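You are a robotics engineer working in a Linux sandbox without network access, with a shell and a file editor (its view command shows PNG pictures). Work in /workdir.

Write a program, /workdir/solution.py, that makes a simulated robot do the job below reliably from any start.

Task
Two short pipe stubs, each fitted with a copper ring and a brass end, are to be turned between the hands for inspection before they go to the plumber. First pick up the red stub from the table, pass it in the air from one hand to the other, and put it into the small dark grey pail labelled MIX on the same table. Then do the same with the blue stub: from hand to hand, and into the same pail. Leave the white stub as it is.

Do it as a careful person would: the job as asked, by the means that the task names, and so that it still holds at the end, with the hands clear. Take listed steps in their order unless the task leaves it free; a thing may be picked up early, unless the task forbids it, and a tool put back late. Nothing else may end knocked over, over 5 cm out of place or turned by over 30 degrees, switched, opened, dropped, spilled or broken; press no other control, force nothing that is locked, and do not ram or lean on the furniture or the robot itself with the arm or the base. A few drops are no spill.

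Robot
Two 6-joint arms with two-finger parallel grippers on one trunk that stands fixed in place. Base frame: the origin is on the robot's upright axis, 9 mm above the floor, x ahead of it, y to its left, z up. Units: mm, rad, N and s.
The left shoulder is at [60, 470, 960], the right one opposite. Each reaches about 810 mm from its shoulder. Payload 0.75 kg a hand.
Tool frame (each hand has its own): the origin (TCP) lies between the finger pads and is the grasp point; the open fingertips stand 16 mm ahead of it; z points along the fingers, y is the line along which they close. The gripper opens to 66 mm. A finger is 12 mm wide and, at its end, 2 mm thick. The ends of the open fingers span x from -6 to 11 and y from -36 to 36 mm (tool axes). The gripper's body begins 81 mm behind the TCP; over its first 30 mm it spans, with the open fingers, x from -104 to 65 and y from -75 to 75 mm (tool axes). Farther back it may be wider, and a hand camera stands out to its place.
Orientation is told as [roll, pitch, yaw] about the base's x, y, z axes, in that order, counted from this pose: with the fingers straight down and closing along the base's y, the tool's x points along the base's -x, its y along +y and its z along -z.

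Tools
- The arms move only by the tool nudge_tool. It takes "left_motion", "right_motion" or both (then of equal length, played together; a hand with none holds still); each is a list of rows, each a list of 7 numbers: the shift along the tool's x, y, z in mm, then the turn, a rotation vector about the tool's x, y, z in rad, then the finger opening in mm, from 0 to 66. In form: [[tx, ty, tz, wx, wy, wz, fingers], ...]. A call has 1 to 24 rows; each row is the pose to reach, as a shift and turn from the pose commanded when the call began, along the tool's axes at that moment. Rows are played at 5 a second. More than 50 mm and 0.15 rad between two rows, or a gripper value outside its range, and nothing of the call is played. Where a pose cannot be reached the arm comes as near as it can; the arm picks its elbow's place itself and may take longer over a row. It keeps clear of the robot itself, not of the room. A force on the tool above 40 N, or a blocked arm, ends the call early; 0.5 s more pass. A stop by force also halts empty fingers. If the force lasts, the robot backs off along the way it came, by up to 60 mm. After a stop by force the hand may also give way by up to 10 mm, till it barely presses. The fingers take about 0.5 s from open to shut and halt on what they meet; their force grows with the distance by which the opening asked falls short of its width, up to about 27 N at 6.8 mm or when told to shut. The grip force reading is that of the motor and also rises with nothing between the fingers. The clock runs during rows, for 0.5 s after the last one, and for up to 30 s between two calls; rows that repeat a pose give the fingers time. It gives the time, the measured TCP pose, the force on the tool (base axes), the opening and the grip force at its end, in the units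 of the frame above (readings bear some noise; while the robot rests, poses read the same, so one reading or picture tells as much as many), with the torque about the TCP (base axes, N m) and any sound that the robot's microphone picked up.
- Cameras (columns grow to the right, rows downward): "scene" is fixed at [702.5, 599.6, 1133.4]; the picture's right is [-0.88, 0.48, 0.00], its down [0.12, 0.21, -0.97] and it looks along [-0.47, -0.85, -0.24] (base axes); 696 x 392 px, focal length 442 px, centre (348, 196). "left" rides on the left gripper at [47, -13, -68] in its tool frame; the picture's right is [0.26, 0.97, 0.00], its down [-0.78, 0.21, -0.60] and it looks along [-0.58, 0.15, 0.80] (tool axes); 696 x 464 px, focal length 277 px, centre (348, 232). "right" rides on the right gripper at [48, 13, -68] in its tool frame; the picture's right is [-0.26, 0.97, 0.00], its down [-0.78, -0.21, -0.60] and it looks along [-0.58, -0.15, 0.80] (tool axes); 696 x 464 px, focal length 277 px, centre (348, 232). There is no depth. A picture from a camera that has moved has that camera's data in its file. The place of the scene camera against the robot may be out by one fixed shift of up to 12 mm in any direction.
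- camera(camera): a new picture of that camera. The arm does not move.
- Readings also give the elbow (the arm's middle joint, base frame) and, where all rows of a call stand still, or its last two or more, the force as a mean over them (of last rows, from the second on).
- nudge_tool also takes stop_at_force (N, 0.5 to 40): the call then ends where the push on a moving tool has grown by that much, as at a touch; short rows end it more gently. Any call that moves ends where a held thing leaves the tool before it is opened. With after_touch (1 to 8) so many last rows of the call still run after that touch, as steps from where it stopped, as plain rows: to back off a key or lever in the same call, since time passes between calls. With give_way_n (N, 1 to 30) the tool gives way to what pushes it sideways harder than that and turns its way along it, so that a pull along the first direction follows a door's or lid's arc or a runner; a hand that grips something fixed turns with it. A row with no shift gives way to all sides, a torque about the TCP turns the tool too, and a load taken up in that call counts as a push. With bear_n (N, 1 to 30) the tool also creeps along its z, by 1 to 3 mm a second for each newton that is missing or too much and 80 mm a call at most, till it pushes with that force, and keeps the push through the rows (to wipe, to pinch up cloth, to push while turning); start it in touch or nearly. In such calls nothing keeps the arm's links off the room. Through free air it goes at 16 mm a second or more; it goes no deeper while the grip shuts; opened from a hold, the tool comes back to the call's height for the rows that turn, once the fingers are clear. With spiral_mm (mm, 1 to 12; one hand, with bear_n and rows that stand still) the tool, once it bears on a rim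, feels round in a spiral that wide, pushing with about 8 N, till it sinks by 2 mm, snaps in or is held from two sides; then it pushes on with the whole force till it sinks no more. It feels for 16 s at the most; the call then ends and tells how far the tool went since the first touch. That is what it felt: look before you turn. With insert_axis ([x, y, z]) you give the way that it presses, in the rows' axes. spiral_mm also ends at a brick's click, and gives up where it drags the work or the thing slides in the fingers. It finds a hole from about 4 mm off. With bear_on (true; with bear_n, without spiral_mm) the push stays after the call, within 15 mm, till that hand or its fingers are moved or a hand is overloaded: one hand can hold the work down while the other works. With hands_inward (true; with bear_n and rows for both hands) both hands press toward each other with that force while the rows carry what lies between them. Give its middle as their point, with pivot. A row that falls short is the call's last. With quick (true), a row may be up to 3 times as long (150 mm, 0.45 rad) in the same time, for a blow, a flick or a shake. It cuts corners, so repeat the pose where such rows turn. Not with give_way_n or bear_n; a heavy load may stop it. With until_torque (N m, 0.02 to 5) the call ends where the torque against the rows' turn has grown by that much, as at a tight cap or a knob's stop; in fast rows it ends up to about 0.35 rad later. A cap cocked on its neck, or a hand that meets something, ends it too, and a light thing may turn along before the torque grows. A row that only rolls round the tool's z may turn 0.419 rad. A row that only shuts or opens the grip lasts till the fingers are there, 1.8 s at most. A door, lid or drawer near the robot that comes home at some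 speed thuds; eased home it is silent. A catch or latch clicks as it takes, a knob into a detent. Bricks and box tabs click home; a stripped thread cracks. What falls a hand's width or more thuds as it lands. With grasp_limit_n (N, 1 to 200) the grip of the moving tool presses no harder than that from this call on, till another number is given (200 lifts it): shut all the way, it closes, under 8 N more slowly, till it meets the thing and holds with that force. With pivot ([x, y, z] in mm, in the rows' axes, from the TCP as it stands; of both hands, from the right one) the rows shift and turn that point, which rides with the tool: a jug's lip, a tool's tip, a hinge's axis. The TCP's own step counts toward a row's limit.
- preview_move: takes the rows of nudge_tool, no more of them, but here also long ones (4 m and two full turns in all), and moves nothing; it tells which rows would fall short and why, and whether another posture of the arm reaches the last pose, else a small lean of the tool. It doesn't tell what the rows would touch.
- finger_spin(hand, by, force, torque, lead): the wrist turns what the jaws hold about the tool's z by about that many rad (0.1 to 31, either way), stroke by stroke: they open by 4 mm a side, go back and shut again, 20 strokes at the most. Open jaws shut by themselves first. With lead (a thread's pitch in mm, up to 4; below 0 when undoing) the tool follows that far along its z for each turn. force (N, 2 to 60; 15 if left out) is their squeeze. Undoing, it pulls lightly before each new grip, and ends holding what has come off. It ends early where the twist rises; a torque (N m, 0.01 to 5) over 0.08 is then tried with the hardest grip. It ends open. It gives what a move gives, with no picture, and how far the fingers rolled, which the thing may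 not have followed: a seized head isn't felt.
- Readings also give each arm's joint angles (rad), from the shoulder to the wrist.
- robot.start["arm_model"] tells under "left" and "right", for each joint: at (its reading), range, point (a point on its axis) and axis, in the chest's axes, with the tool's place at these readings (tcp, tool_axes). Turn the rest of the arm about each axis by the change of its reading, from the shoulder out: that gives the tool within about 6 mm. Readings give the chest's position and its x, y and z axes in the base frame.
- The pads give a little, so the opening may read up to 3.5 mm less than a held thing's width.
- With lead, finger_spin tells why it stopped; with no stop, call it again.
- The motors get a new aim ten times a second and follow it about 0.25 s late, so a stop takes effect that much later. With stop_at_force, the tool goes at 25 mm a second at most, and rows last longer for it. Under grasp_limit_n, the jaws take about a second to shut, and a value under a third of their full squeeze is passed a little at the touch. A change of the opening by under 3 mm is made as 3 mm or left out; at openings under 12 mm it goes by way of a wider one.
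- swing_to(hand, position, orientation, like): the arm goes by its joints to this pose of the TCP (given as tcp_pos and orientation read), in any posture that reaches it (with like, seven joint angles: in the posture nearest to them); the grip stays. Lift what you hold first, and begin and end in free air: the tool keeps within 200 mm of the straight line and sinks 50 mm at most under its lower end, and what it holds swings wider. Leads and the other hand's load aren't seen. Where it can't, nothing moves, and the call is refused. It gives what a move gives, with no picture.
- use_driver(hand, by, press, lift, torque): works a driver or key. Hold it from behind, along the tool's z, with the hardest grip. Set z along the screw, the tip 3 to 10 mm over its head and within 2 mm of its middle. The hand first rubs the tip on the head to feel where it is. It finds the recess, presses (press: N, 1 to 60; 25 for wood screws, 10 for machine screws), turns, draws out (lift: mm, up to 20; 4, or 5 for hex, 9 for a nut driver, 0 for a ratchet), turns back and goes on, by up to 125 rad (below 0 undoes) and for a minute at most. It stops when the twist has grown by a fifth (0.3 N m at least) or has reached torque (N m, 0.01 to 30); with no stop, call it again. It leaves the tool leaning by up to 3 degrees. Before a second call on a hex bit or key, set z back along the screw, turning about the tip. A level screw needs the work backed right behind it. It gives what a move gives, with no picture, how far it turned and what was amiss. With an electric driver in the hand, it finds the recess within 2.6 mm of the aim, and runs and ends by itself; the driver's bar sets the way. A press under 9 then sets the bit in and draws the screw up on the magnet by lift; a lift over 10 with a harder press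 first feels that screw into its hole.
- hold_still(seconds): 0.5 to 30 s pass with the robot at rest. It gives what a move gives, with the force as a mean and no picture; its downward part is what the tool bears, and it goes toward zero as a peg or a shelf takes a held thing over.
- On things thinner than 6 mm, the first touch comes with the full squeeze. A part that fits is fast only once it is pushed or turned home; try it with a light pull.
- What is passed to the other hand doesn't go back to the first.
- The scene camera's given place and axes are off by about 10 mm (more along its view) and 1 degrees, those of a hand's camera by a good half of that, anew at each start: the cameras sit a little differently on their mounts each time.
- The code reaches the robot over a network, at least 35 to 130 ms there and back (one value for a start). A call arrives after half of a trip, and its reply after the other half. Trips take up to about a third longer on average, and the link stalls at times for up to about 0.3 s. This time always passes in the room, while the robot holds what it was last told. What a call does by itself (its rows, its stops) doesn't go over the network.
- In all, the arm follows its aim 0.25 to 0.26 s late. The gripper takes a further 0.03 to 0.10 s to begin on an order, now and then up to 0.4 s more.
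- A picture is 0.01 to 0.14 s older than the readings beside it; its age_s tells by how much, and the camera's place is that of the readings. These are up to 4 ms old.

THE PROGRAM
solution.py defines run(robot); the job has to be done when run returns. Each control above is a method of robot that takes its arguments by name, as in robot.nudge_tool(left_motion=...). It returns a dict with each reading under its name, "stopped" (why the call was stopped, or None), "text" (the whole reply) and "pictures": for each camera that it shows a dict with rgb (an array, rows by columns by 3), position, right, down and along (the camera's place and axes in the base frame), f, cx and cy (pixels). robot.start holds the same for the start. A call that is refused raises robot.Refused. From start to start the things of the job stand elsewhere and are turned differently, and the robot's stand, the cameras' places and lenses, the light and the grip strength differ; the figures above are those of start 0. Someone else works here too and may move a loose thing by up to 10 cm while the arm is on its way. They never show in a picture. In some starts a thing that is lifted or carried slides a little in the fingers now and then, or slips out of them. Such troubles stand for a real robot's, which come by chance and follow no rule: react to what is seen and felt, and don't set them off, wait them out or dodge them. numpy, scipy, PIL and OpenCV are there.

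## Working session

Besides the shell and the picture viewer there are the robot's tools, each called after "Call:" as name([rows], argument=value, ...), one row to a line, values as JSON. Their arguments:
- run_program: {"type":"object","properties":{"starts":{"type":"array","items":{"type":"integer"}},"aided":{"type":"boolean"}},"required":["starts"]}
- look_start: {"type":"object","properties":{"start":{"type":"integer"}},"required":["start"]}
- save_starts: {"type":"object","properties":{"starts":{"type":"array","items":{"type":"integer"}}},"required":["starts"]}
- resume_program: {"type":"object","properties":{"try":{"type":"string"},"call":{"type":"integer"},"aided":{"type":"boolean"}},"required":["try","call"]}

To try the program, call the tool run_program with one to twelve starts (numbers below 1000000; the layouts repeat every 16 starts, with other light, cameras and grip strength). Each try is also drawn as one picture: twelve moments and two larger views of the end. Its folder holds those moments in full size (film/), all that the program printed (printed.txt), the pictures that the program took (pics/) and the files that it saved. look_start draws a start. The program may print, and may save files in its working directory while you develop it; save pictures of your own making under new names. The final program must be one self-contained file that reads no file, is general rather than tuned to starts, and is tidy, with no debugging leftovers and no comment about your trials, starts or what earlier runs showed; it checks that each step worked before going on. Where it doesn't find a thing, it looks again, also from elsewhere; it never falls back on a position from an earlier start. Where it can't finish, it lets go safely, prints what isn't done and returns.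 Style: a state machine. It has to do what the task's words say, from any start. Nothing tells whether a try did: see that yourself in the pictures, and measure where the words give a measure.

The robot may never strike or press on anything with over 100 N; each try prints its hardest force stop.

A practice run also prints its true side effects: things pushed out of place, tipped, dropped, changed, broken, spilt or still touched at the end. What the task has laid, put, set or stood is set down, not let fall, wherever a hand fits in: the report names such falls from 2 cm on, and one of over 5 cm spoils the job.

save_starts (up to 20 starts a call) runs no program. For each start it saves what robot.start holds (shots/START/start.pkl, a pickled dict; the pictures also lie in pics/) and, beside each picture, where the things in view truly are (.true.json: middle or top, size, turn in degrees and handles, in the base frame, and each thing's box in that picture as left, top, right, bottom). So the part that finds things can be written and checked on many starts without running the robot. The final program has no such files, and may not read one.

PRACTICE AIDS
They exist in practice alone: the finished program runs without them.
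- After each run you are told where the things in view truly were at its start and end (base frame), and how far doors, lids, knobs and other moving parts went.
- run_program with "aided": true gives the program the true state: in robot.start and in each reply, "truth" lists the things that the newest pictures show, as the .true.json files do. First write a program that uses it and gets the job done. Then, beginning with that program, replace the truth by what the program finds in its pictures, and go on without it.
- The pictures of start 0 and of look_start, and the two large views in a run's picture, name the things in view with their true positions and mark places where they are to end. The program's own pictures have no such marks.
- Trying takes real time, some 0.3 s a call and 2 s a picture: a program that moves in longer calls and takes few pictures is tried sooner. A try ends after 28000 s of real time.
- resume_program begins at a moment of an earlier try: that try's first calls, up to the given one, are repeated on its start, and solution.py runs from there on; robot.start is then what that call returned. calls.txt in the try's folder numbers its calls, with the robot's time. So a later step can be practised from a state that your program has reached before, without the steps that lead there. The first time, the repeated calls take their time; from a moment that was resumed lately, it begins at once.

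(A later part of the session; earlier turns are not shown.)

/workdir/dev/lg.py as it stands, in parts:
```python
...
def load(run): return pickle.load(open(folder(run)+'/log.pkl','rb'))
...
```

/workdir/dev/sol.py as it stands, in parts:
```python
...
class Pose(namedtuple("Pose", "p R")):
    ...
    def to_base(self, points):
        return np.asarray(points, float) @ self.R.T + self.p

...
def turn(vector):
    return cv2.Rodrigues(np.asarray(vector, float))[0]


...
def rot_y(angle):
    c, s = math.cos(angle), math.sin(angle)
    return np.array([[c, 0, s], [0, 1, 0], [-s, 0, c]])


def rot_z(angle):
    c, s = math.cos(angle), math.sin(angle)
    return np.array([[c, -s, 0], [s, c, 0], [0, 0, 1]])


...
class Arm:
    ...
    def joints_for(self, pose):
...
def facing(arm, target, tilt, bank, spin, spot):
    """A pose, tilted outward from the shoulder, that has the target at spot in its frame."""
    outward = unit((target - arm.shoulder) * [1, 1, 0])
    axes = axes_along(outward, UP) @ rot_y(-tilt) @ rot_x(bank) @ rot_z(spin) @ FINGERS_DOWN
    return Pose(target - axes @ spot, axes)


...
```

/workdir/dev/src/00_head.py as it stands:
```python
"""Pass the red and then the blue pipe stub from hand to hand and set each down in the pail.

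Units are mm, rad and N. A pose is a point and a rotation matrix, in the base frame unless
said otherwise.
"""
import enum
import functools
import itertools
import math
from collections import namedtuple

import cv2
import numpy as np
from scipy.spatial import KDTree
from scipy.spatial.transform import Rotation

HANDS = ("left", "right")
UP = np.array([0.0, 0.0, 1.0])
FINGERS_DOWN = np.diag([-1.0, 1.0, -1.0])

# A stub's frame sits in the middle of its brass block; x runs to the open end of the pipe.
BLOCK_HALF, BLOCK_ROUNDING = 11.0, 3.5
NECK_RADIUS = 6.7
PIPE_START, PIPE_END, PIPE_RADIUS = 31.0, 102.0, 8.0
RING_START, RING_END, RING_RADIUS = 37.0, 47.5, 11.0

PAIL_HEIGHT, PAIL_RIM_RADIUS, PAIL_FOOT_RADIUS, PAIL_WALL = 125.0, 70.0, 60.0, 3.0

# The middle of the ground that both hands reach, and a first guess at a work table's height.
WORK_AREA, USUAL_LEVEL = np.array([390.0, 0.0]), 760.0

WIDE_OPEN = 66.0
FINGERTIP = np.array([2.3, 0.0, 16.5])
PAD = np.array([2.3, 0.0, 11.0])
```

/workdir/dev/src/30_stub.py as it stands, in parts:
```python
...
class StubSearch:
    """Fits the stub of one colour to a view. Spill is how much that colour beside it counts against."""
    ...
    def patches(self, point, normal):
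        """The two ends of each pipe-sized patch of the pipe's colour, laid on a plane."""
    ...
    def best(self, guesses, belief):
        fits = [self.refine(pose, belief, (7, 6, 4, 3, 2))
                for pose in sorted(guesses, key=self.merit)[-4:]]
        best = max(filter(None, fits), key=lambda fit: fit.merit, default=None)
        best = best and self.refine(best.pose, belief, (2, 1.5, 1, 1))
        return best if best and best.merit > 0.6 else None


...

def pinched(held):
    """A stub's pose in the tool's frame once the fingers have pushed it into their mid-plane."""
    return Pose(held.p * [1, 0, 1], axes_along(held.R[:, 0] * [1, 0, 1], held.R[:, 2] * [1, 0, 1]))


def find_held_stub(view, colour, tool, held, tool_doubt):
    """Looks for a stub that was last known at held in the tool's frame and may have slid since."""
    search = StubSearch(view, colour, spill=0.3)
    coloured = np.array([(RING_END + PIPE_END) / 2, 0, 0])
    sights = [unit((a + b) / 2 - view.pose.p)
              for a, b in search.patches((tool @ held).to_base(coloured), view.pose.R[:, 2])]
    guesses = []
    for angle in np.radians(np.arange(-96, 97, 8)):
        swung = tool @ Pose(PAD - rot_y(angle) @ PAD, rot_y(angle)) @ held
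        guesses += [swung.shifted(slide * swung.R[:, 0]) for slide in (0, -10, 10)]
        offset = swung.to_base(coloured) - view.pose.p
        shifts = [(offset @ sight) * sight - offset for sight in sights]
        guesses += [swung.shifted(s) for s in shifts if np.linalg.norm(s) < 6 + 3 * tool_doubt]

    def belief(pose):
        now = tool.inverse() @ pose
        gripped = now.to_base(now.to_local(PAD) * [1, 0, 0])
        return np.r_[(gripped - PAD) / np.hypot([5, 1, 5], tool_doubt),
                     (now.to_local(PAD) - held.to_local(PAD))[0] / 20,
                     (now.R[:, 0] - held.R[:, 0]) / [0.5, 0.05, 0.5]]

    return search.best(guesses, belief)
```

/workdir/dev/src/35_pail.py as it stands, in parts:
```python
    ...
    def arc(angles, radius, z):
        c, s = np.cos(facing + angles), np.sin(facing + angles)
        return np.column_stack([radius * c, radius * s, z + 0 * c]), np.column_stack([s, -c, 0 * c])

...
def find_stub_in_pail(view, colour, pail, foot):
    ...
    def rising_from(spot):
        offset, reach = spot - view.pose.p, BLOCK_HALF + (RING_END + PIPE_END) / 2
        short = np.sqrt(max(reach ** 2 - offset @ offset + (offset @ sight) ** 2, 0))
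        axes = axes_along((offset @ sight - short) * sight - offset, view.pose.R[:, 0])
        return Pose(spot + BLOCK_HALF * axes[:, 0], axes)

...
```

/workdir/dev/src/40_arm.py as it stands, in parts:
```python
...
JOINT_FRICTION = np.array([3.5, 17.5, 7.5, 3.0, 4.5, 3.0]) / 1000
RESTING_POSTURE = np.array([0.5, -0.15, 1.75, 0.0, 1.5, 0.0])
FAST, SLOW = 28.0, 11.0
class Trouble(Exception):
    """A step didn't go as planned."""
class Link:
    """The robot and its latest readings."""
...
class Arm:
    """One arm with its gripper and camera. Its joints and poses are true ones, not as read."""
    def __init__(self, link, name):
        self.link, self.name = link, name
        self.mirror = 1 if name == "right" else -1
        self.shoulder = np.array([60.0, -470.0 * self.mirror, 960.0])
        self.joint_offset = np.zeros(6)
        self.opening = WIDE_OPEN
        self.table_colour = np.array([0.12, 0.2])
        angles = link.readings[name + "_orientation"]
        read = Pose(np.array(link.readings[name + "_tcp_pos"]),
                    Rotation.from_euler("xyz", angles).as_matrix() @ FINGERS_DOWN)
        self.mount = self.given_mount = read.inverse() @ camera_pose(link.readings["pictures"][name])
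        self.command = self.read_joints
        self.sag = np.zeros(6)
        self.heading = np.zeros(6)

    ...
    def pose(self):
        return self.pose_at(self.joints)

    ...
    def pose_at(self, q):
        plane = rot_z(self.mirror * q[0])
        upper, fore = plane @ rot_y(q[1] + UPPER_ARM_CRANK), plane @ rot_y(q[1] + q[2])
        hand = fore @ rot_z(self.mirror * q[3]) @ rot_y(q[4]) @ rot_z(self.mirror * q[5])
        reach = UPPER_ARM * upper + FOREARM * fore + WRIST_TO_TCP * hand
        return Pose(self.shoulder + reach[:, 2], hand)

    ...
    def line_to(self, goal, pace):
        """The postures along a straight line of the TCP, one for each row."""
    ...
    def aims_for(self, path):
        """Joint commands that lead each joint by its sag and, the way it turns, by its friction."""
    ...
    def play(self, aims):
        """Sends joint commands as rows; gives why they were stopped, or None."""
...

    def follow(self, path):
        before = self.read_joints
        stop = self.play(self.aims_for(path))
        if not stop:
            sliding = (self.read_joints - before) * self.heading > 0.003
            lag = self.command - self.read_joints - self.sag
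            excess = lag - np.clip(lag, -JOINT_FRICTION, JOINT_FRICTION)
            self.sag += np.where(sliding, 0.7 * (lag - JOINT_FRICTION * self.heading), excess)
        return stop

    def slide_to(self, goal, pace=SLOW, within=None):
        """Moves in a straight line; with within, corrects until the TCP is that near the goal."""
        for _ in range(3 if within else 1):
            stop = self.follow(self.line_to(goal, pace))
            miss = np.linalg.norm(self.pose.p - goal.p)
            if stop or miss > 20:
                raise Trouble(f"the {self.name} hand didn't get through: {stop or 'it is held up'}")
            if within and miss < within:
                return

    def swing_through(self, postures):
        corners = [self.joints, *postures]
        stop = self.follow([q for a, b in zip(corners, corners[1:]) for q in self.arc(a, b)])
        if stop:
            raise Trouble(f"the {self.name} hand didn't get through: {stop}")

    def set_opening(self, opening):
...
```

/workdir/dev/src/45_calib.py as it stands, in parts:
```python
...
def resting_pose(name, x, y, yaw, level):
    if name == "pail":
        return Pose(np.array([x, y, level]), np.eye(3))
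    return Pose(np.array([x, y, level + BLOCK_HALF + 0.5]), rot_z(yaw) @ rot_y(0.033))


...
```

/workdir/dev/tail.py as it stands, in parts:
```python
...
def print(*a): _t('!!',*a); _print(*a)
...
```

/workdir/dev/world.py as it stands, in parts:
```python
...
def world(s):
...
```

```bash
cd /workdir/dev; cat src/60_job.py tail.py
```

```text
# ---------------------------------------------------------------- the job

# Tilt, bank and spin of the hand in degrees: views from many sides tell the joints' offsets.
SURVEY_VIEWS = ((30, 15, -100), (12, -12, -35), (36, -15, 30), (18, 15, 100))
MOST_SETBACKS = 8


class State(enum.Enum):
    SURVEY = enum.auto()
    LOCATE = enum.auto()
    PICK = enum.auto()
    PRESENT = enum.auto()
    TAKE = enum.auto()
    HAND_OFF = enum.auto()
    CARRY = enum.auto()
    SET_DOWN = enum.auto()
    CONFIRM = enum.auto()
    RECOVER = enum.auto()
    GIVE_UP = enum.auto()
    FINISH = enum.auto()
    END = enum.auto()


def lying(pose, along, height=None):
    """A seen pose made level, keeping its heading and its point at along."""
    axes = resting_pose("stub", 0, 0, np.arctan2(pose.R[1, 0], pose.R[0, 0]), 0).R
    origin = pose.p + along * (pose.R[:, 0] - axes[:, 0])
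    return Pose(origin if height is None else np.r_[origin[:2], height], axes)


def stray(a, b):
    """How far the ends of a stub in one pose lie from those in another."""
    ends = landmarks("stub")
    return float(np.linalg.norm(a.to_base(ends) - b.to_base(ends), axis=1).max())


class Job:
    """The state machine. Each state is the method of its name, which gives the next state."""

    def __init__(self, robot):
        self.link = Link(robot)
        self.giver, self.taker = self.arms = [Arm(self.link, name) for name in HANDS]
        self.table = Table(USUAL_LEVEL)
        self.waiting = ["red", "blue"]
        self.passed = False
        self.held = None
        self.taking_grip = None
        self.placing = None
        self.setbacks = 0

    def run(self):
        state = State.SURVEY
        while state is not State.END:
            try:
                state = getattr(self, state.name.lower())()
            except Trouble as trouble:
                print(f"{state.name}: {trouble}")
                self.setbacks += 1
                state = {State.GIVE_UP: State.FINISH, State.FINISH: State.END}.get(
                    state, State.RECOVER if self.setbacks < MOST_SETBACKS else State.GIVE_UP)
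        for colour in self.waiting:
            print(f"Not done: the {colour} stub hasn't been passed on and put into the pail.")

    @property
    def colour(self):
        return self.waiting[0]

    @property
    def carrier(self):
        return self.taker if self.passed else self.giver

    @property
    def side(self):
        return 1 if len(self.waiting) > 1 else -1

    # ------------------------------------------------------------ shared moves and looks

    def travel(self, arm, goal):
        load = hand_points(max(arm.width, arm.opening))
        if arm.is_holding:
            load = np.vstack([load, self.held.to_base(stub_points())])
        other = self.giver if arm is self.taker else self.taker
        route = goal and plan_route(arm, self.table, goal, load, other)
        if not route:
            raise Trouble(f"there is no clear way for the {arm.name} hand")
        arm.swing_through(route)

    def park(self, arm):
        rest = arm.pose_at(RESTING_POSTURE)
        if np.linalg.norm(arm.pose.p - rest.p) > 30:
            self.travel(arm, rest)

    def note_stubs(self, view):
        """Updates the places of the lying stubs that a view shows; gives their sightings."""
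        sightings = {}
        for colour in (*self.waiting, "white"):
            seen = find_lying_stub(view, colour, self.table.level, 6)
            if seen and seen.doubt < 5:
                sightings[colour] = seen
                self.table.stubs[colour] = lying(seen.pose, RING_END, self.table.level + BLOCK_HALF)
        return sightings

    def note_pail(self, view):
        """Updates the pail's place if a view shows it well; tells whether it did."""
        for span in (0, 120):
            seen = find_pail(view, self.table.pail.p, span, 3, 0.02)
            if seen and seen.doubt < 5 and seen.merit > 0.7:
                rim = seen.pose.to_base(PAIL_HEIGHT * UP)
                self.table.pail = Pose(np.r_[rim[:2], self.table.level], np.eye(3))
                return True
        return False

    def check_hold(self, arm):
        """Makes sure that the arm holds the stub and sees how it sits now; gives the view."""
        if not arm.is_holding:
            raise Trouble(f"the {self.colour} stub isn't in the {arm.name} hand")
        view = arm.look()
        seen = find_held_stub(view, self.colour, arm.pose, self.held, 0)
        if seen:
            self.held = arm.pose.inverse() @ seen.pose
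        return view

    # ------------------------------------------------------------ states

    def survey(self):
        """Looks at the table from several sides, which also calibrates cameras and joints."""
        target = np.r_[WORK_AREA, self.table.level]
        shots = {arm: [(self.link.picture(arm.name), arm.read_joints)] for arm in self.arms}
        self.giver.swing_through([RESTING_POSTURE])
        for arm in (self.taker, self.giver):
            for tilt, bank, spin in np.radians(SURVEY_VIEWS) * [1, arm.mirror, arm.mirror]:
                pose = facing(arm, target, tilt, bank, spin, np.array([-45, 0, 280]))
                arm.swing_through([arm.joints_for(pose)])
                shots[arm].append((self.link.picture(arm.name), arm.read_joints))
            if arm is self.taker:
                arm.swing_through([RESTING_POSTURE])
        for arm in self.arms:
            arm.adjust_camera(shots[arm], self.table.level)
        for level_doubt, lean_doubt in ((25, 0.08), (10, 0.03)):
            observations = [seen for arm in self.arms for shot in shots[arm]
                            for seen in observe(arm, *shot, self.table.level, level_doubt, lean_doubt)]
            if sum(seen.name == "pail" for seen in observations) < 2:
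                raise Trouble("the pail isn't to be seen")
            self.table.level, things = calibrate(self.arms, observations)
        self.table.pail, self.table.stubs = things.pop("pail"), things
        self.table.map_clutter([arm.view_of(*shot, arm.width) for arm in self.arms for shot in shots[arm]])
        return State.PICK if self.colour in things else State.LOCATE

    def locate(self):
        """Looks for the stub where it was last, then all round, with either hand."""
        last = self.table.stubs.pop(self.colour, None)
        places = [last.to_base([RING_END, 0, 0])[:2]] if last else []
        places += [self.table.pail.p[:2], *(WORK_AREA + [[0, 0], [0, 150], [-40, -150], [160, 60]])]
        other = self.giver if self.passed else self.taker
        for arm, idle in ((self.carrier, other), (other, self.carrier)):
            self.park(idle)
            for lookout in filter(None, (plan_lookout(arm, np.r_[p, self.table.level]) for p in places)):
                self.travel(arm, lookout)
                view = arm.look()
                if self.note_pail(view) and find_stub_in_pail(view, self.colour, self.table.pail,
                                                              self.table.pail.p):
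                    return State.CONFIRM if self.passed else State.GIVE_UP
                if self.colour in self.note_stubs(view):
                    self.park(other)
                    return State.PICK
        raise Trouble(f"the {self.colour} stub isn't to be seen")

    def pick(self):
        """Comes down on the stub in steps, looking before each, then grips and lifts it."""
        arm, table = self.carrier, self.table
        ways = ways_to_place(arm, table, self.side) if self.passed else ways_to_pass_on()
        for _ in range(4):
            stub, pail = table.stubs[self.colour], table.pail
            grip = plan_pick(arm, table, self.colour, ways)
            if not grip:
                raise Trouble(f"the {arm.name} hand can't get at the {self.colour} stub")
            self.travel(arm, (stub @ grip.tool).advanced(-HOVER))
            arm.opening = grip.opening
            along = grip.tool.to_base(PAD)[0]
            for back, slack in ((35, 20), (0, 10), (None, 7)):
                view = arm.look()
                self.note_pail(view)
                seen = self.note_stubs(view).get(self.colour)
                if back is None or not seen:
                    seen = find_held_stub(view, self.colour, stub @ grip.tool, grip.tool.inverse(), 3)
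                if not seen:
                    raise Trouble(f"the {self.colour} stub is no longer where it was")
                if stray(seen.pose, stub) > slack or np.linalg.norm(table.pail.p - pail.p) > 25:
                    break
                stub = lying(seen.pose, along)
                if back is None:
                    return self.grip_and_lift(arm, stub)
                arm.slide_to((stub @ grip.tool).advanced(-back), within=None if back else 2)
            arm.slide_to((stub @ grip.tool).advanced(-HOVER), FAST)
            arm.opening = WIDE_OPEN
        raise Trouble(f"the {self.colour} stub doesn't stay where it is seen")

    def grip_and_lift(self, arm, stub):
        arm.set_opening(0)
        self.held = pinched(arm.pose.inverse() @ stub)
        if not arm.is_holding:
            raise Trouble(f"the fingers missed the {self.colour} stub")
        arm.slide_to(arm.pose.advanced(-25).shifted(30 * UP))
        self.check_hold(arm)
        return State.CARRY if self.passed else State.PRESENT

    def present(self):
        """Holds the stub up with its open end toward the other hand."""
        self.park(self.taker)
        plan = plan_handover(self.giver, self.taker, self.table, self.held)
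        if not plan:
            raise Trouble("the hands can't meet with the stub held this way")
        pose, self.taking_grip = plan
        self.travel(self.giver, pose)
        self.check_hold(self.giver)
        return State.TAKE

    def take(self):
        """Brings the second hand onto the open end in steps, looking before each, and grips."""
        arm, grip = self.taker, self.taking_grip
        stub = self.giver.pose @ self.held
        self.travel(arm, (stub @ grip).advanced(-STAND_OFF))
        arm.opening = TAKING_OPENING
        for back, doubt in ((35, 12), (0, 4), (0, 3)):
            seen = find_held_stub(arm.look(), self.colour, stub @ self.held.inverse(), self.held, doubt)
            if not seen or not self.giver.is_holding:
                raise Trouble(f"the {self.colour} stub isn't where it should be handed over")
            stub = seen.pose
            arm.slide_to((stub @ grip).advanced(-back), within=None if back else 1.5)
        arm.set_opening(0)
        if not arm.is_holding:
            raise Trouble(f"the second hand missed the {self.colour} stub")
        return State.HAND_OFF

    def hand_off(self):
        """The first hand lets go and draws back."""
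        self.passed, self.held = True, self.taking_grip.inverse()
        self.giver.set_opening(TAKING_OPENING)
        self.giver.slide_to(self.giver.pose.advanced(-STAND_OFF))
        self.giver.opening = WIDE_OPEN
        return State.CARRY

    def carry(self):
        """Takes the stub to above the pail, and checks both there."""
        arm, table = self.taker, self.table
        table.stubs.pop(self.colour, None)
        self.park(self.giver)
        self.check_hold(arm)
        for _ in range(3):
            held, pail = self.held, table.pail
            placing = plan_placing(arm, table, held, self.side).plan
            if not placing:
                raise Trouble("the hand can't bring the stub into the pail")
            self.travel(arm, placing.above)
            view = self.check_hold(arm)
            view.hide((arm.pose @ self.held).to_base(stub_points()))
            if not self.note_pail(view):
                raise Trouble("the pail isn't under the hand")
            shift = table.pail.p - pail.p + placing.down.R @ (free_end(held)[0] - free_end(self.held)[0])
            if stray(held, self.held) < 8 and np.linalg.norm(shift) < 15:
                self.placing = Placing(*(pose.shifted(shift) for pose in placing))
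                return State.SET_DOWN
        raise Trouble("the stub or the pail doesn't stay where it is seen")

    def set_down(self):
        """Stands the stub on the pail's floor, lets go and draws the hand out."""
        arm = self.taker
        arm.slide_to(self.placing.above)
        arm.slide_to(self.placing.down, within=3)
        arm.set_opening(PLACING_OPENING)
        arm.slide_to(arm.pose.shifted(30 * (arm.pose @ self.held).R[:, 0]))
        arm.slide_to(self.placing.above, FAST)
        arm.opening = WIDE_OPEN
        return State.CONFIRM

    def confirm(self):
        """Looks into the pail for the stub."""
        table = self.table
        foot = self.placing.down.to_base(free_end(self.held)[0]) if self.placing else table.pail.p
        for arm, idle in (self.arms, self.arms[::-1]):
            self.park(idle)
            self.travel(arm, plan_lookout(arm, table.pail.p + 40 * UP))
            view = arm.look()
            inside = self.note_pail(view) and find_stub_in_pail(view, self.colour, table.pail, foot)
            if inside:
                table.stubs[self.waiting.pop(0)] = inside
                self.passed, self.placing, self.setbacks = False, None, 0
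                if not self.waiting:
                    return State.FINISH
                self.park(self.taker)
                self.note_stubs(view)
                return State.PICK if self.colour in table.stubs else State.LOCATE
        raise Trouble(f"the {self.colour} stub doesn't show in the pail")

    def recover(self):
        """Frees the empty hands and goes on from wherever the stub is now."""
        if not self.table.pail:
            return State.SURVEY
        if self.giver.is_holding and self.taker.is_holding:
            return State.HAND_OFF
        for arm in (self.taker, self.giver):
            if not arm.is_holding and arm.opening < WIDE_OPEN:
                arm.set_opening(max(arm.opening, PLACING_OPENING))
                arm.slide_to(arm.pose.advanced(-STAND_OFF), FAST)
                arm.opening = WIDE_OPEN
        if self.taker.is_holding:
            return State.CARRY if self.passed else State.HAND_OFF
        if self.giver.is_holding:
            self.check_hold(self.giver)
            return State.PRESENT
        return State.LOCATE

    def give_up(self):
        return State.FINISH

    def finish(self):
        for arm in self.arms:
            self.park(arm)
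        return State.END


def run(robot):
    Job(robot).run()


# ======== practice logging only
import pickle as _pickle, time as _time, os as _os, traceback as _tb
np.set_printoptions(precision=1, suppress=True, linewidth=200)
_trace = []
def _t(*a): _trace.append(' '.join(str(x) for x in a))
class _Proxy:
    def __init__(s, r): s.r=r; s.start=r.start; s.Refused=r.Refused; s.log=[('start',{},r.start)]; s.job=None; s.ev=[]
    def __getattr__(s, n):
        def f(**k):
            rep=getattr(s.r,n)(**k); s.log.append((n,k,rep)); i=len(s.log)-1
            if n=='camera':
                _t('#',i,'cam',k['camera'],[(t['name'][:4],t['centre'],t.get('yaw'),t.get('tilt')) for t in rep.get('truth',[]) if 'stub' in t['name'] or 'pail' in t['name']])
            else:
                h='left' if 'left_motion' in k else 'right'
                _t('#',i,h,len(k.get(h+'_motion',[])),'t',rep['time_s'],'F',rep[h+'_ft_force'],'w',rep['left_width'],rep['right_width'],rep['stopped'] or '', rep['text'][:200] if ('reach' in rep['text'] or 'clear' in rep['text']) else '', [l for l in rep['text'].split('\n') if 'sound' in l or 'thud' in l or 'heard' in l] or '')
            return rep
        return f
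def _wrap(owner, name, show):
    fn = owner[name] if isinstance(owner, dict) else getattr(owner, name)
    def g(*a, **k):
        t=_time.process_time(); r=fn(*a, **k)
        try: _t('  ',name,show(r,*a,**k),'(%.1fs)'%(_time.process_time()-t))
        except Exception as e: _t('  ',name,'?',e)
        return r
    if isinstance(owner, dict): owner[name]=g
    else: setattr(owner,name,g)
_P=[None]
def _ev(kind,view,pose,extra=None):
    _P[0].ev.append((view.index,kind,tuple(view.pose),pose and tuple(pose),extra))
def _sg(r): return r and '%s ax %s m%.2f d%.1f'%(r.pose.to_base([45.5,0,0]),r.pose.R[:,0]*100,r.merit,r.doubt)
def _s1(r,view,colour,level,ld):
    if hasattr(view,'index'): _ev(colour,view,r and r.pose)
    return colour,_sg(r)
def _s2(r,view,colour,tool,held,d):
    _ev(colour,view,r and r.pose,(tuple(tool),tuple(held),d)); n=r and tool.inverse()@r.pose
    return _sg(r), r and 'pad %s -> %s pitch %.0f -> %.0f'%(held.to_local(PAD),n.to_local(PAD),np.degrees(np.arctan2(-held.R[2,0],-held.R[0,0])),np.degrees(np.arctan2(-n.R[2,0],-n.R[0,0])))
def _s3(r,view,*a):
    if hasattr(view,'index'): _ev('pail',view,r and r.pose,a)
    return r and '%s m%.2f d%.1f'%(r.pose.to_base([0,0,125]),r.merit,r.doubt)
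_G=globals()
_wrap(_G,'find_lying_stub',_s1); _wrap(_G,'find_held_stub',_s2); _wrap(_G,'find_pail',_s3)
_wrap(_G,'find_stub_in_pail',lambda r,v,c,*a:(_ev(c,v,r),r and (r.p,r.R[:,0]*100))[1])
_wrap(_G,'fit_camera_mount',lambda r,*a:(r[0].p,round(r[1],2)))
_wrap(_G,'calibrate',lambda r,arms,obs:(len(obs),round(r[0],1),[np.degrees(a.joint_offset) for a in arms],{k:v.to_base([0 if k=='pail' else 45.5,0,0]) for k,v in r[1].items()}))
_wrap(_G,'plan_pick',lambda r,*a:r and (r.tool.to_base(FINGERTIP),r.tool.R[:,2]*100,'flip' if r.tool.R[1,1]<0 else '',r.opening))
_wrap(_G,'plan_handover',lambda r,g,t,tab,held,*a:r and ((r[0]@held).p,(r[0]@held).R[:,0]*100,g.joints_for(r[0])*100,t.joints_for(r[0]@held@r[1])*100))
_wrap(_G,'plan_placing',lambda r,arm,tab,held,*a:r.plan and (round(r.cost,1),r.plan.down.to_base(free_end(held)[0])-tab.pail.p,r.plan.down.R@free_end(held)[1]*100,arm.joints_for(r.plan.down)*100))
_wrap(Arm,'slide_to',lambda r,arm,goal,*a,**k:(goal.p,'err',arm.pose.p-goal.p,np.degrees(turn_vector(goal.R.T@arm.pose.R))))
_observe=observe
def observe(*a):
    n=len(_trace); r=_observe(*a); del _trace[n:]; return r
_look=Arm.look
def _look2(s):
    v=_look(s); v.index=len(_P[0].log)-1; return v
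Arm.look=_look2
def _enter(name):
    fn=getattr(Job,name)
    def g(s): _t('==',name.upper()); return fn(s)
    setattr(Job,name,g)
for _s in State:
    if _s is not State.END: _enter(_s.name.lower())
_print=print
def print(*a): _t('!!',*a); _print(*a)
def run(robot):
    del _trace[:]
    p=_P[0]=_Proxy(robot); job=Job(p)
    try: job.run()
    except Exception: _t(_tb.format_exc()); raise
    finally:
        open('trace.txt','w').write('\n'.join(_trace).replace('array','')+'\n')
        _pickle.dump(p.log,open('log.pkl','wb'))
        _pickle.dump(dict(ev=p.ev,level=job.table.level,arms={a.name:(tuple(a.mount),a.joint_offset,a.table_colour) for a in job.arms}),open('ev.pkl','wb'))
```

```bash
cd /workdir/dev; cat world.py t9.py lay.py util.py lg.py bench.py ev.py tr.sh; ls; ls ..; ls ../runs* 2>/dev/null | head -40
```

```text
from util import *
class RB: pass
def world(s):
    r=pickle.load(open(f'/workdir/shots/{s}/start.pkl','rb')); rb=RB(); rb.start=r
    link=Link(rb); arms=[Arm(link,h) for h in HANDS]
    th=json.load(open(f'/workdir/shots/{s}/pics/000_scene.true.json'))['things']
    if sum('stub' in t['name'] for t in th)<3: th=json.load(open(f'/workdir/shots/{s}/pics/000_left.true.json'))['things']
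    pail=[t for t in th if 'pail' in t['name']][0]; lev=pail['foot_top_z'][0]
    T=Table(lev); T.pail=Pose(np.array([*pail['centre'][:2],lev]),np.eye(3))
    for n,t in zip(('red','blue','white'),[t for t in th if 'stub' in t['name']]):
        y=np.radians(t['yaw'])+np.pi
        T.stubs[n]=resting_pose(n,t['centre'][0]-45.5*np.cos(y),t['centre'][1]-45.5*np.sin(y),y,lev)
    T.map_clutter([v[2] for v in shot(s)])
    return arms,T
from world import *
np.set_printoptions(precision=2)
for s in range(16):
    (L,R),T=world(s); print(s)
    for c,side in (('red',1),('blue',-1)):
        g=plan_pick(L,T,c,ways_to_pass_on()); st=T.stubs.pop(c)
        L.link.readings=dict(L.link.readings); L.link.readings['left_joint angles']=np.insert(L.joints_for((st@g.tool).advanced(-50)),2,0)
        held=g.tool.inverse(); t=time.time(); a,b=plan_handover(L,R,T,held); t=time.time()-t
        print('  H',(a@held).to_base([47.5,0,0])-[0,0,T.level],(a@held).R[:,0],L.joints_for(a),R.joints_for(a@held@b),'%.1fs'%t)
        held=b.inverse(); t=time.time(); cost,p=plan_placing(R,T,held,side); t=time.time()-t
        fr=axes_along((R.shoulder - T.pail.p) * [1, 1, 0], UP); st=p.down@held
        print('  P %.1f'%cost,(st.to_base([-11,0,0])-T.pail.p)@fr,st.R[:,0]@fr,'gaps %.0f %.0f %.0f'%(T.pail_gap(p.down.to_base(hand_points(32)),True),T.pail_gap(st.to_base(stub_points()),True),T.stubs_gap(st.to_base(stub_points()))),R.joints_for(p.down),R.joints_for(p.above)[2].round(2),'%.1fs'%t)
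        T.stubs[c]=st
import json,pickle,numpy as np
for s in range(16):
    T={}
    for c in ('scene','left','right'):
        th=json.load(open(f'/workdir/shots/{s}/pics/000_{c}.true.json'))['things']
        for t in th:
            p=t.get('centre') or t.get('top')
            T[(t['name'],tuple(np.round(p)))]=t
    r=pickle.load(open(f'/workdir/shots/{s}/start.pkl','rb'))
    print(s,[(k[0][:4],*map(int,k[1]),t.get('yaw')) for k,t in T.items() if 'stub' in k[0] or 'pail' in k[0] or 'pipe' in k[0] or 'buck' in k[0]], np.round(r['left_tcp_pos']),np.round(r['right_tcp_pos']))
print(json.load(open(f'/workdir/shots/0/pics/000_scene.true.json')))
import sys,json,time; sys.path.insert(0,'/workdir/dev')
from lg import *; import sol; from sol import *
from kin import rot
np.set_printoptions(precision=1,suppress=True,linewidth=200)
def tool(r,h): return Pose(np.array(r[h+'_tcp_pos']),rot(r[h+'_orientation']))
def campose(c): return Pose(np.array(c['position']),Rotation.from_matrix(np.c_[c['right'],c['down'],c['along']]).as_matrix())
def dots(a,px,col=(0,255,0),r=1):
    for u in px.reshape(-1,2):
        if np.abs(u).max()<5000: cv2.circle(a,tuple(np.round(u).astype(int).tolist()),r,col,-1)
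def draw(a,v,pose,col=(0,255,0)): dots(a,v.project(pose.to_base(stub_edges(v,pose)[0])),col,1)
def views(L,truth=None):
    """all hand views of a log: (index, hand, view, reading, truth)"""
    r=L[0][2]; M={}; TC={}; out=[]
    for h in HANDS:
        c=r['pictures'][h]; M[h]=fit_camera_mount([c],r[h+'_width'],tool(r,h).inverse()@campose(c))[0]
    for i,(n,k,rep) in enumerate(L):
        if 'left_tcp_pos' in rep: r=rep
        for h,c in rep['pictures'].items():
            if h=='scene': continue
            v=View(c,tool(r,h)@M[h]); v.hide_fingers(tool(r,h),r[h+'_width']); v.raw=c['rgb']; v.mount=M[h]
            if h not in TC: TC[h]=table_chroma(v,760)
            v.chroma-=TC[h]; out.append((i,h,v,r,rep.get('truth',truth)))
    return out
def shot(s):
    r=pickle.load(open(f'/workdir/shots/{s}/start.pkl','rb'))
    return views([('start',{},r)],json.load(open(f'/workdir/shots/{s}/pics/000_left.true.json'))['things'])
import pickle,sys,glob
sys.path.insert(0,'/workdir/dev')
from sheet import sheet
def folder(run):
    a,b=str(run).split('_'); return glob.glob(f'/workdir/runs/{int(a):03d}_*start{b}')[0]
def load(run): return pickle.load(open(folder(run)+'/log.pkl','rb'))
def pic(L,i): return list(L[i][2]['pictures'].values())[0]
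if __name__=='__main__':
    L=load(sys.argv[1])
    sheet([pic(L,int(i))['rgb'] for i in sys.argv[4:]],'/workdir/pics/a.png',int(sys.argv[2]),float(sys.argv[3]))
"""views of logged runs with the truth beside them"""
from util import *
def runviews(run):
    L=load(run); E=pickle.load(open(folder(run)+'/ev.pkl','rb'))
    class RB: start=L[0][2]
    link=Link(RB); arms={h:Arm(link,h) for h in HANDS}
    for h,a in arms.items(): m,a.joint_offset,a.table_colour=E['arms'][h]; a.mount=Pose(*m)
    for i,(n,k,rep) in enumerate(L):
        if 'left_tcp_pos' in rep: link.readings=rep
        if n=='camera' and k['camera']!='scene':
            a=arms[k['camera']]; c=rep['pictures'][a.name]; v=a.view_of(c,a.read_joints,a.width); v.raw=c['rgb']
            yield i,a,v,rep.get('truth'),[e for e in E['ev'] if e[0]==i],E
"""python3 ev.py cols scale RUN_START:idx,idx ... -> pics/a.png with the fits drawn"""
from util import *
out=[]
for arg in sys.argv[3:]:
  run,idx=arg.split(':')
  L=load(run); E=pickle.load(open(folder(run)+'/ev.pkl','rb'))
  for i in map(int,idx.split(',')):
    c=pic(L,i); a=np.array(c['rgb']).copy()
    for j,kind,vp,pose,ex in E['ev']:
        if j==i and pose:
            v=View(c,Pose(*vp)); pose=Pose(*pose)
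            if kind=='pail': dots(a,v.project(pose.to_base(pail_outline(v,pose)[0])),(255,0,255))
            else: draw(a,v,pose)
    cv2.putText(a,f'{run}:{i}',(5,25),0,.8,(255,255,0),2); out.append(a)
sheet(out,'/workdir/pics/a.png',int(sys.argv[1]),float(sys.argv[2]))
#!/bin/bash
# tr.sh RUN_START from to  (call numbers)
f=$(ls -d /workdir/runs/$(printf %03d ${1%_*})_*start${1#*_})/trace.txt
awk -v a=${2:-0} -v b=${3:-9999} '/^# /{n=$2} n>=a && n<=b' $f | sed -E "s/\.0([],])/\1/g; s/np.float64//g; s/ +/ /g; s/[()']//g; s/ 0\.[0-9]s$//; s/, / /g" | grep -v "None$" | cut -c1-260
base0.py
bench.py
build.sh
cal.pkl
err.pkl
ev.py
fing.py
kin.py
lay.py
lg.py
maps.py
sheet.py
sol.py
src
t1.py
t10.py
t11.py
t12.py
t2.py
t3.py
t4.py
t5.py
t6.py
t7.py
t8.py
t9.py
tail.py
tr.sh
util.py
world.py
dev
pics
runs
shots
solution.py
start0
summ.py
002_start0
003_start0
003_start12
003_start7
003_start9
004_start0
004_start11
004_start3
005_start0
006_start1
006_start2
006_start3
006_start4
006_start5
006_start6
006_start7
006_start8
006_start9
```

View /workdir/start0/pics/000_scene.png

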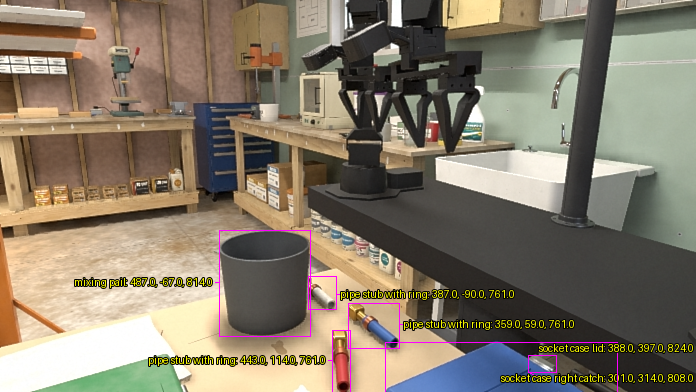

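```bash
cd /workdir/dev; cat > t13.py <<'E'
import re,glob,numpy as np
from collections import defaultdict
D=defaultdict(list)
for f in sorted(glob.glob('/workdir/runs/00[56]*/trace.txt')):
    st=None;k=0
    for l in open(f):
        if l.startswith('=='): st=l.split()[1];k=0
        m=re.search(r"slide_to.*'err', \(\[(.*?)\]",l)
        if m: D[(st,k)].append(np.linalg.norm([float(x) for x in m.group(1).split(',')])); k+=1
for k,v in sorted(D.items()): print(k,len(v),np.round(np.percentile(v,[50,90,100]),1))
from world import *
for s in range(16):
    (L,R),T=world(s)
    d=lambda a,p: int(np.linalg.norm((p-a.shoulder)[:2]))
    print(s,'pail L/R',d(L,T.pail.p),d(R,T.pail.p),'red',d(L,T.stubs['red'].p),d(R,T.stubs['red'].p),'blue',d(L,T.stubs['blue'].p),d(R,T.stubs['blue'].p))
p=facing(R,np.array([430,0,760.]),np.radians(25),0,0,np.array([-110,0,450])); print(p.p,R.joints_for(p).round(2).tolist())
E
python3 t13.py
```

```text
('HAND_OFF', 0) 16 [2.6 4.1 4.3]
('PICK', 0) 34 [1.9 2.7 3.4]
('PICK', 1) 25 [ 1.2  2.2 12.5]
('PICK', 2) 16 [5.3 7.5 8.3]
('PICK', 3) 1 [0.6 0.6 0.6]
('PICK', 4) 1 [4.3 4.3 4.3]
('RECOVER', 0) 16 [ 5.4  7.3 12.7]
('SET_DOWN', 0) 17 [2.2 5.2 8.1]
('SET_DOWN', 1) 16 [2.7 3.2 4.4]
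('SET_DOWN', 2) 16 [ 8.2 14.2 16. ]
('SET_DOWN', 3) 16 [2.6 4.5 6.8]
('TAKE', 0) 16 [1.9 4.3 7.7]
('TAKE', 1) 16 [1.3 2.4 2.9]
('TAKE', 2) 16 [1.2 2.7 4.4]
0 pail L/R 686 587 red 538 653 blue 546 569
1 pail L/R 673 618 red 526 658 blue 535 603
2 pail L/R 694 591 red 556 630 blue 568 552
3 pail L/R 712 588 red 499 668 blue 562 562
4 pail L/R 663 643 red 471 659 blue 515 566
5 pail L/R 674 560 red 494 632 blue 476 607
6 pail L/R 698 534 red 516 585 blue 529 518
7 pail L/R 654 704 red 492 710 blue 463 650
8 pail L/R 568 655 red 471 624 blue 506 540
9 pail L/R 623 626 red 546 579 blue 551 508
10 pail L/R 638 650 red 479 661 blue 515 553
11 pail L/R 669 630 red 499 637 blue 563 520
12 pail L/R 603 626 red 501 593 blue 446 590
13 pail L/R 740 556 red 559 584 blue 553 528
14 pail L/R 754 593 red 543 693 blue 569 541
15 pail L/R 627 646 red 487 698 blue 481 596
[ 250.7 -227.8 1121.4] [0.9, -0.44, 1.86, -0.0, 1.29, 0.0]
```

```bash
cd /workdir/dev; cp -r src src_v1
python3 - <<'E'
import re
def sub(f,a,b,n=1):
    s=open('src/'+f).read(); assert a in s,(f,a); open('src/'+f,'w').write(s.replace(a,b) if n==0 else s.replace(a,b,n))
sub('00_head.py','''PAIL_HEIGHT, PAIL_RIM_RADIUS, PAIL_FOOT_RADIUS, PAIL_WALL = 125.0, 70.0, 60.0, 3.0
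''','''PIPE_MIDDLE = np.array([(RING_END + PIPE_END) / 2, 0.0, 0.0])
UPRIGHT = np.array([[0.0, 0.0, -1.0], [0.0, 1.0, 0.0], [1.0, 0.0, 0.0]])

PAIL_HEIGHT, PAIL_RIM_RADIUS, PAIL_FOOT_RADIUS = 125.0, 72.0, 61.0
PAIL_WALL, PAIL_FLOOR = 4.0, 5.0
''')
sub('00_head.py','11.0\n\nPIPE_MIDDLE','11.0\nPIPE_MIDDLE')
sub('30_stub.py','''def pinched(held):''','''def find_standing_stub(view, colour, level):
    """Looks for a stub that has come to stand on its block."""
    search = StubSearch(view, colour)
    guesses = [Pose(np.r_[(a + b)[:2] / 2, level + BLOCK_HALF], UPRIGHT)
               for a, b in search.patches((level + BLOCK_HALF + PIPE_MIDDLE[0]) * UP, UP)]

    def belief(pose):
        return np.r_[(pose.p[2] - level - BLOCK_HALF) / 3, pose.R[:2, 0] / 0.02]

    return search.best(guesses, belief)


def is_standing(stub):
    return stub.R[2, 0] > 0.7


def settled(stub, along, height=None):
    """A seen pose made to lie or stand squarely, keeping its heading and its point at along."""
    axes = UPRIGHT if is_standing(stub) else lying_axes(np.arctan2(stub.R[1, 0], stub.R[0, 0]))
    origin = stub.p + along * (stub.R[:, 0] - axes[:, 0])
    return Pose(origin if height is None else np.r_[origin[:2], height], axes)


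def lying_axes(heading):
    return rot_z(heading) @ rot_y(0.033)


def stray(a, b):
    """How far the ends of a stub in one pose lie from those in another."""
    ends = [[0, 0, 0], [PIPE_END, 0, 0]]
    return float(np.linalg.norm(a.to_base(ends) - b.to_base(ends), axis=1).max())


def pinched(held):''')
sub('30_stub.py','''    coloured = np.array([(RING_END + PIPE_END) / 2, 0, 0])
''','')
sub('30_stub.py','to_base(coloured)','to_base(PIPE_MIDDLE)',0)
sub('35_pail.py','BLOCK_HALF + (RING_END + PIPE_END) / 2','BLOCK_HALF + PIPE_MIDDLE[0]')
sub('45_calib.py','rot_z(yaw) @ rot_y(0.033)','lying_axes(yaw)')
sub('40_arm.py','RESTING_POSTURE = np.array([0.5, -0.15, 1.75, 0.0, 1.5, 0.0])','# Out of the other arm\'s way, with the camera on the work area.\nWATCHING_POSTURE = np.array([0.9, -0.44, 1.86, 0.0, 1.29, 0.0])')
sub('40_arm.py','''                self.command = self.read_joints
                return''','''                self.command, self.heading = self.read_joints, np.zeros(6)
                return''')
sub('40_arm.py','''    def follow(self, path):
        before = self.read_joints
        stop = self.play(self.aims_for(path))
        if not stop:
            sliding = (self.read_joints - before) * self.heading > 0.003
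            lag = self.command - self.read_joints - self.sag
            excess = lag - np.clip(lag, -JOINT_FRICTION, JOINT_FRICTION)
            self.sag += np.where(sliding, 0.7 * (lag - JOINT_FRICTION * self.heading), excess)
        return stop
''','''    def follow(self, path):
        """Moves through the postures and learns from where it ends how much the joints sag."""
        before = self.read_joints
        stop = self.play(self.aims_for(path))
        if stop or np.linalg.norm(self.pose.p - self.pose_at(path[-1]).p) > 25:
            raise Trouble(f"the {self.name} hand didn't get through: {stop or 'it is held up'}")
        sliding = (self.read_joints - before) * self.heading > 0.003
        lag = self.command - self.read_joints - self.sag
        excess = lag - np.clip(lag, -JOINT_FRICTION, JOINT_FRICTION)
        self.sag += np.where(sliding, 0.7 * (lag - JOINT_FRICTION * self.heading), excess)
        self.sag = np.clip(self.sag, -MOST_SAG, MOST_SAG)
''')
sub('40_arm.py','''            stop = self.follow(self.line_to(goal, pace))
            miss = np.linalg.norm(self.pose.p - goal.p)
            if stop or miss > 20:
                raise Trouble(f"the {self.name} hand didn't get through: {stop or 'it is held up'}")
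            if within and miss < within:
                return
''','''            self.follow(self.line_to(goal, pace))
            miss = np.linalg.norm(self.pose.p - goal.p)
            if not within or miss < within:
                return
            if miss > within + 9:
                raise Trouble(f"the {self.name} hand is held up")
''')
sub('40_arm.py','for _ in range(3 if within else 1):','for _ in range(3):')
sub('40_arm.py','''        stop = self.follow([q for a, b in zip(corners, corners[1:]) for q in self.arc(a, b)])
        if stop:
            raise Trouble(f"the {self.name} hand didn't get through: {stop}")
''','''        self.follow([q for a, b in zip(corners, corners[1:]) for q in self.arc(a, b)])
''')
E
cat > t14.py <<'E'
from util import *
# lag (command - read) per joint through logged runs, from the rows
np.set_printoptions(precision=1)
for run in ('6_2','6_3','6_5','6_7'):
    L=load(run)
    class RB: start=L[0][2]
    link=Link(RB); A={h:Arm(link,h) for h in HANDS}; cmd={h:A[h].pose for h in HANDS}; lag={h:[] for h in HANDS}
    for n,k,rep in L[1:]:
        if n!='nudge_tool': continue
        link.readings=rep; h='left' if 'left_motion' in k else 'right'; r=k[h+'_motion'][-1]
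        cmd[h]=cmd[h]@Pose(np.array(r[:3]),turn(r[3:6]))
        if rep['stopped']: cmd[h]=A[h].pose
        q=A[h].joints_for(cmd[h])
        if q is not None: lag[h].append(q-A[h].read_joints)
    for h in HANDS: print(run,h,*(np.percentile(lag[h],[0,10,90,100],axis=0)*1000).round().astype(int))
E
python3 t14.py
```

```text
6_2 left [ -5 -38 -15 -11 -17 -17] [ -1 -36  -6  -8  -9  -9] [ 6  9 13  6  3  9] [ 9 11 14 14 10 14]
6_2 right [ -4 -41 -16 -19 -14 -15] [ -3 -35  -8 -11 -11  -4] [ 5 15 16  2  6  8] [ 7 36 25  8 16 19]
6_3 left [ -3 -40 -14 -11 -11 -13] [ -3 -35 -11  -7  -8  -7] [ 4 12 11  4  5  8] [10 14 15  6  6 11]
6_3 right [ -2 -38 -21 -15 -12 -13] [  0 -33  -9 -10 -10  -3] [ 6 15  8  4  4  8] [ 7 18 16  8 10 11]
6_5 left [-10 -38 -19 -12 -13 -28] [ -3 -34 -13  -9  -8  -4] [ 3 14 12  3  4  9] [ 8 17 18 15 10 12]
6_5 right [ -4 -39 -17 -16 -13 -10] [ -3 -32 -12  -9  -9  -6] [ 4 13 10  3  5  8] [ 9 16 23  7  6 14]
6_7 left [ -3 -38 -18 -10 -16 -13] [ -2 -35  -6  -2  -9  -8] [ 6 11 11  9  4  5] [ 9 13 16 14 10 10]
6_7 right [ -5 -43 -23 -18 -16 -14] [ -3 -35 -16 -11 -11  -3] [ 3 17 11  2  7  8] [ 7 20 19  9 10 19]
```

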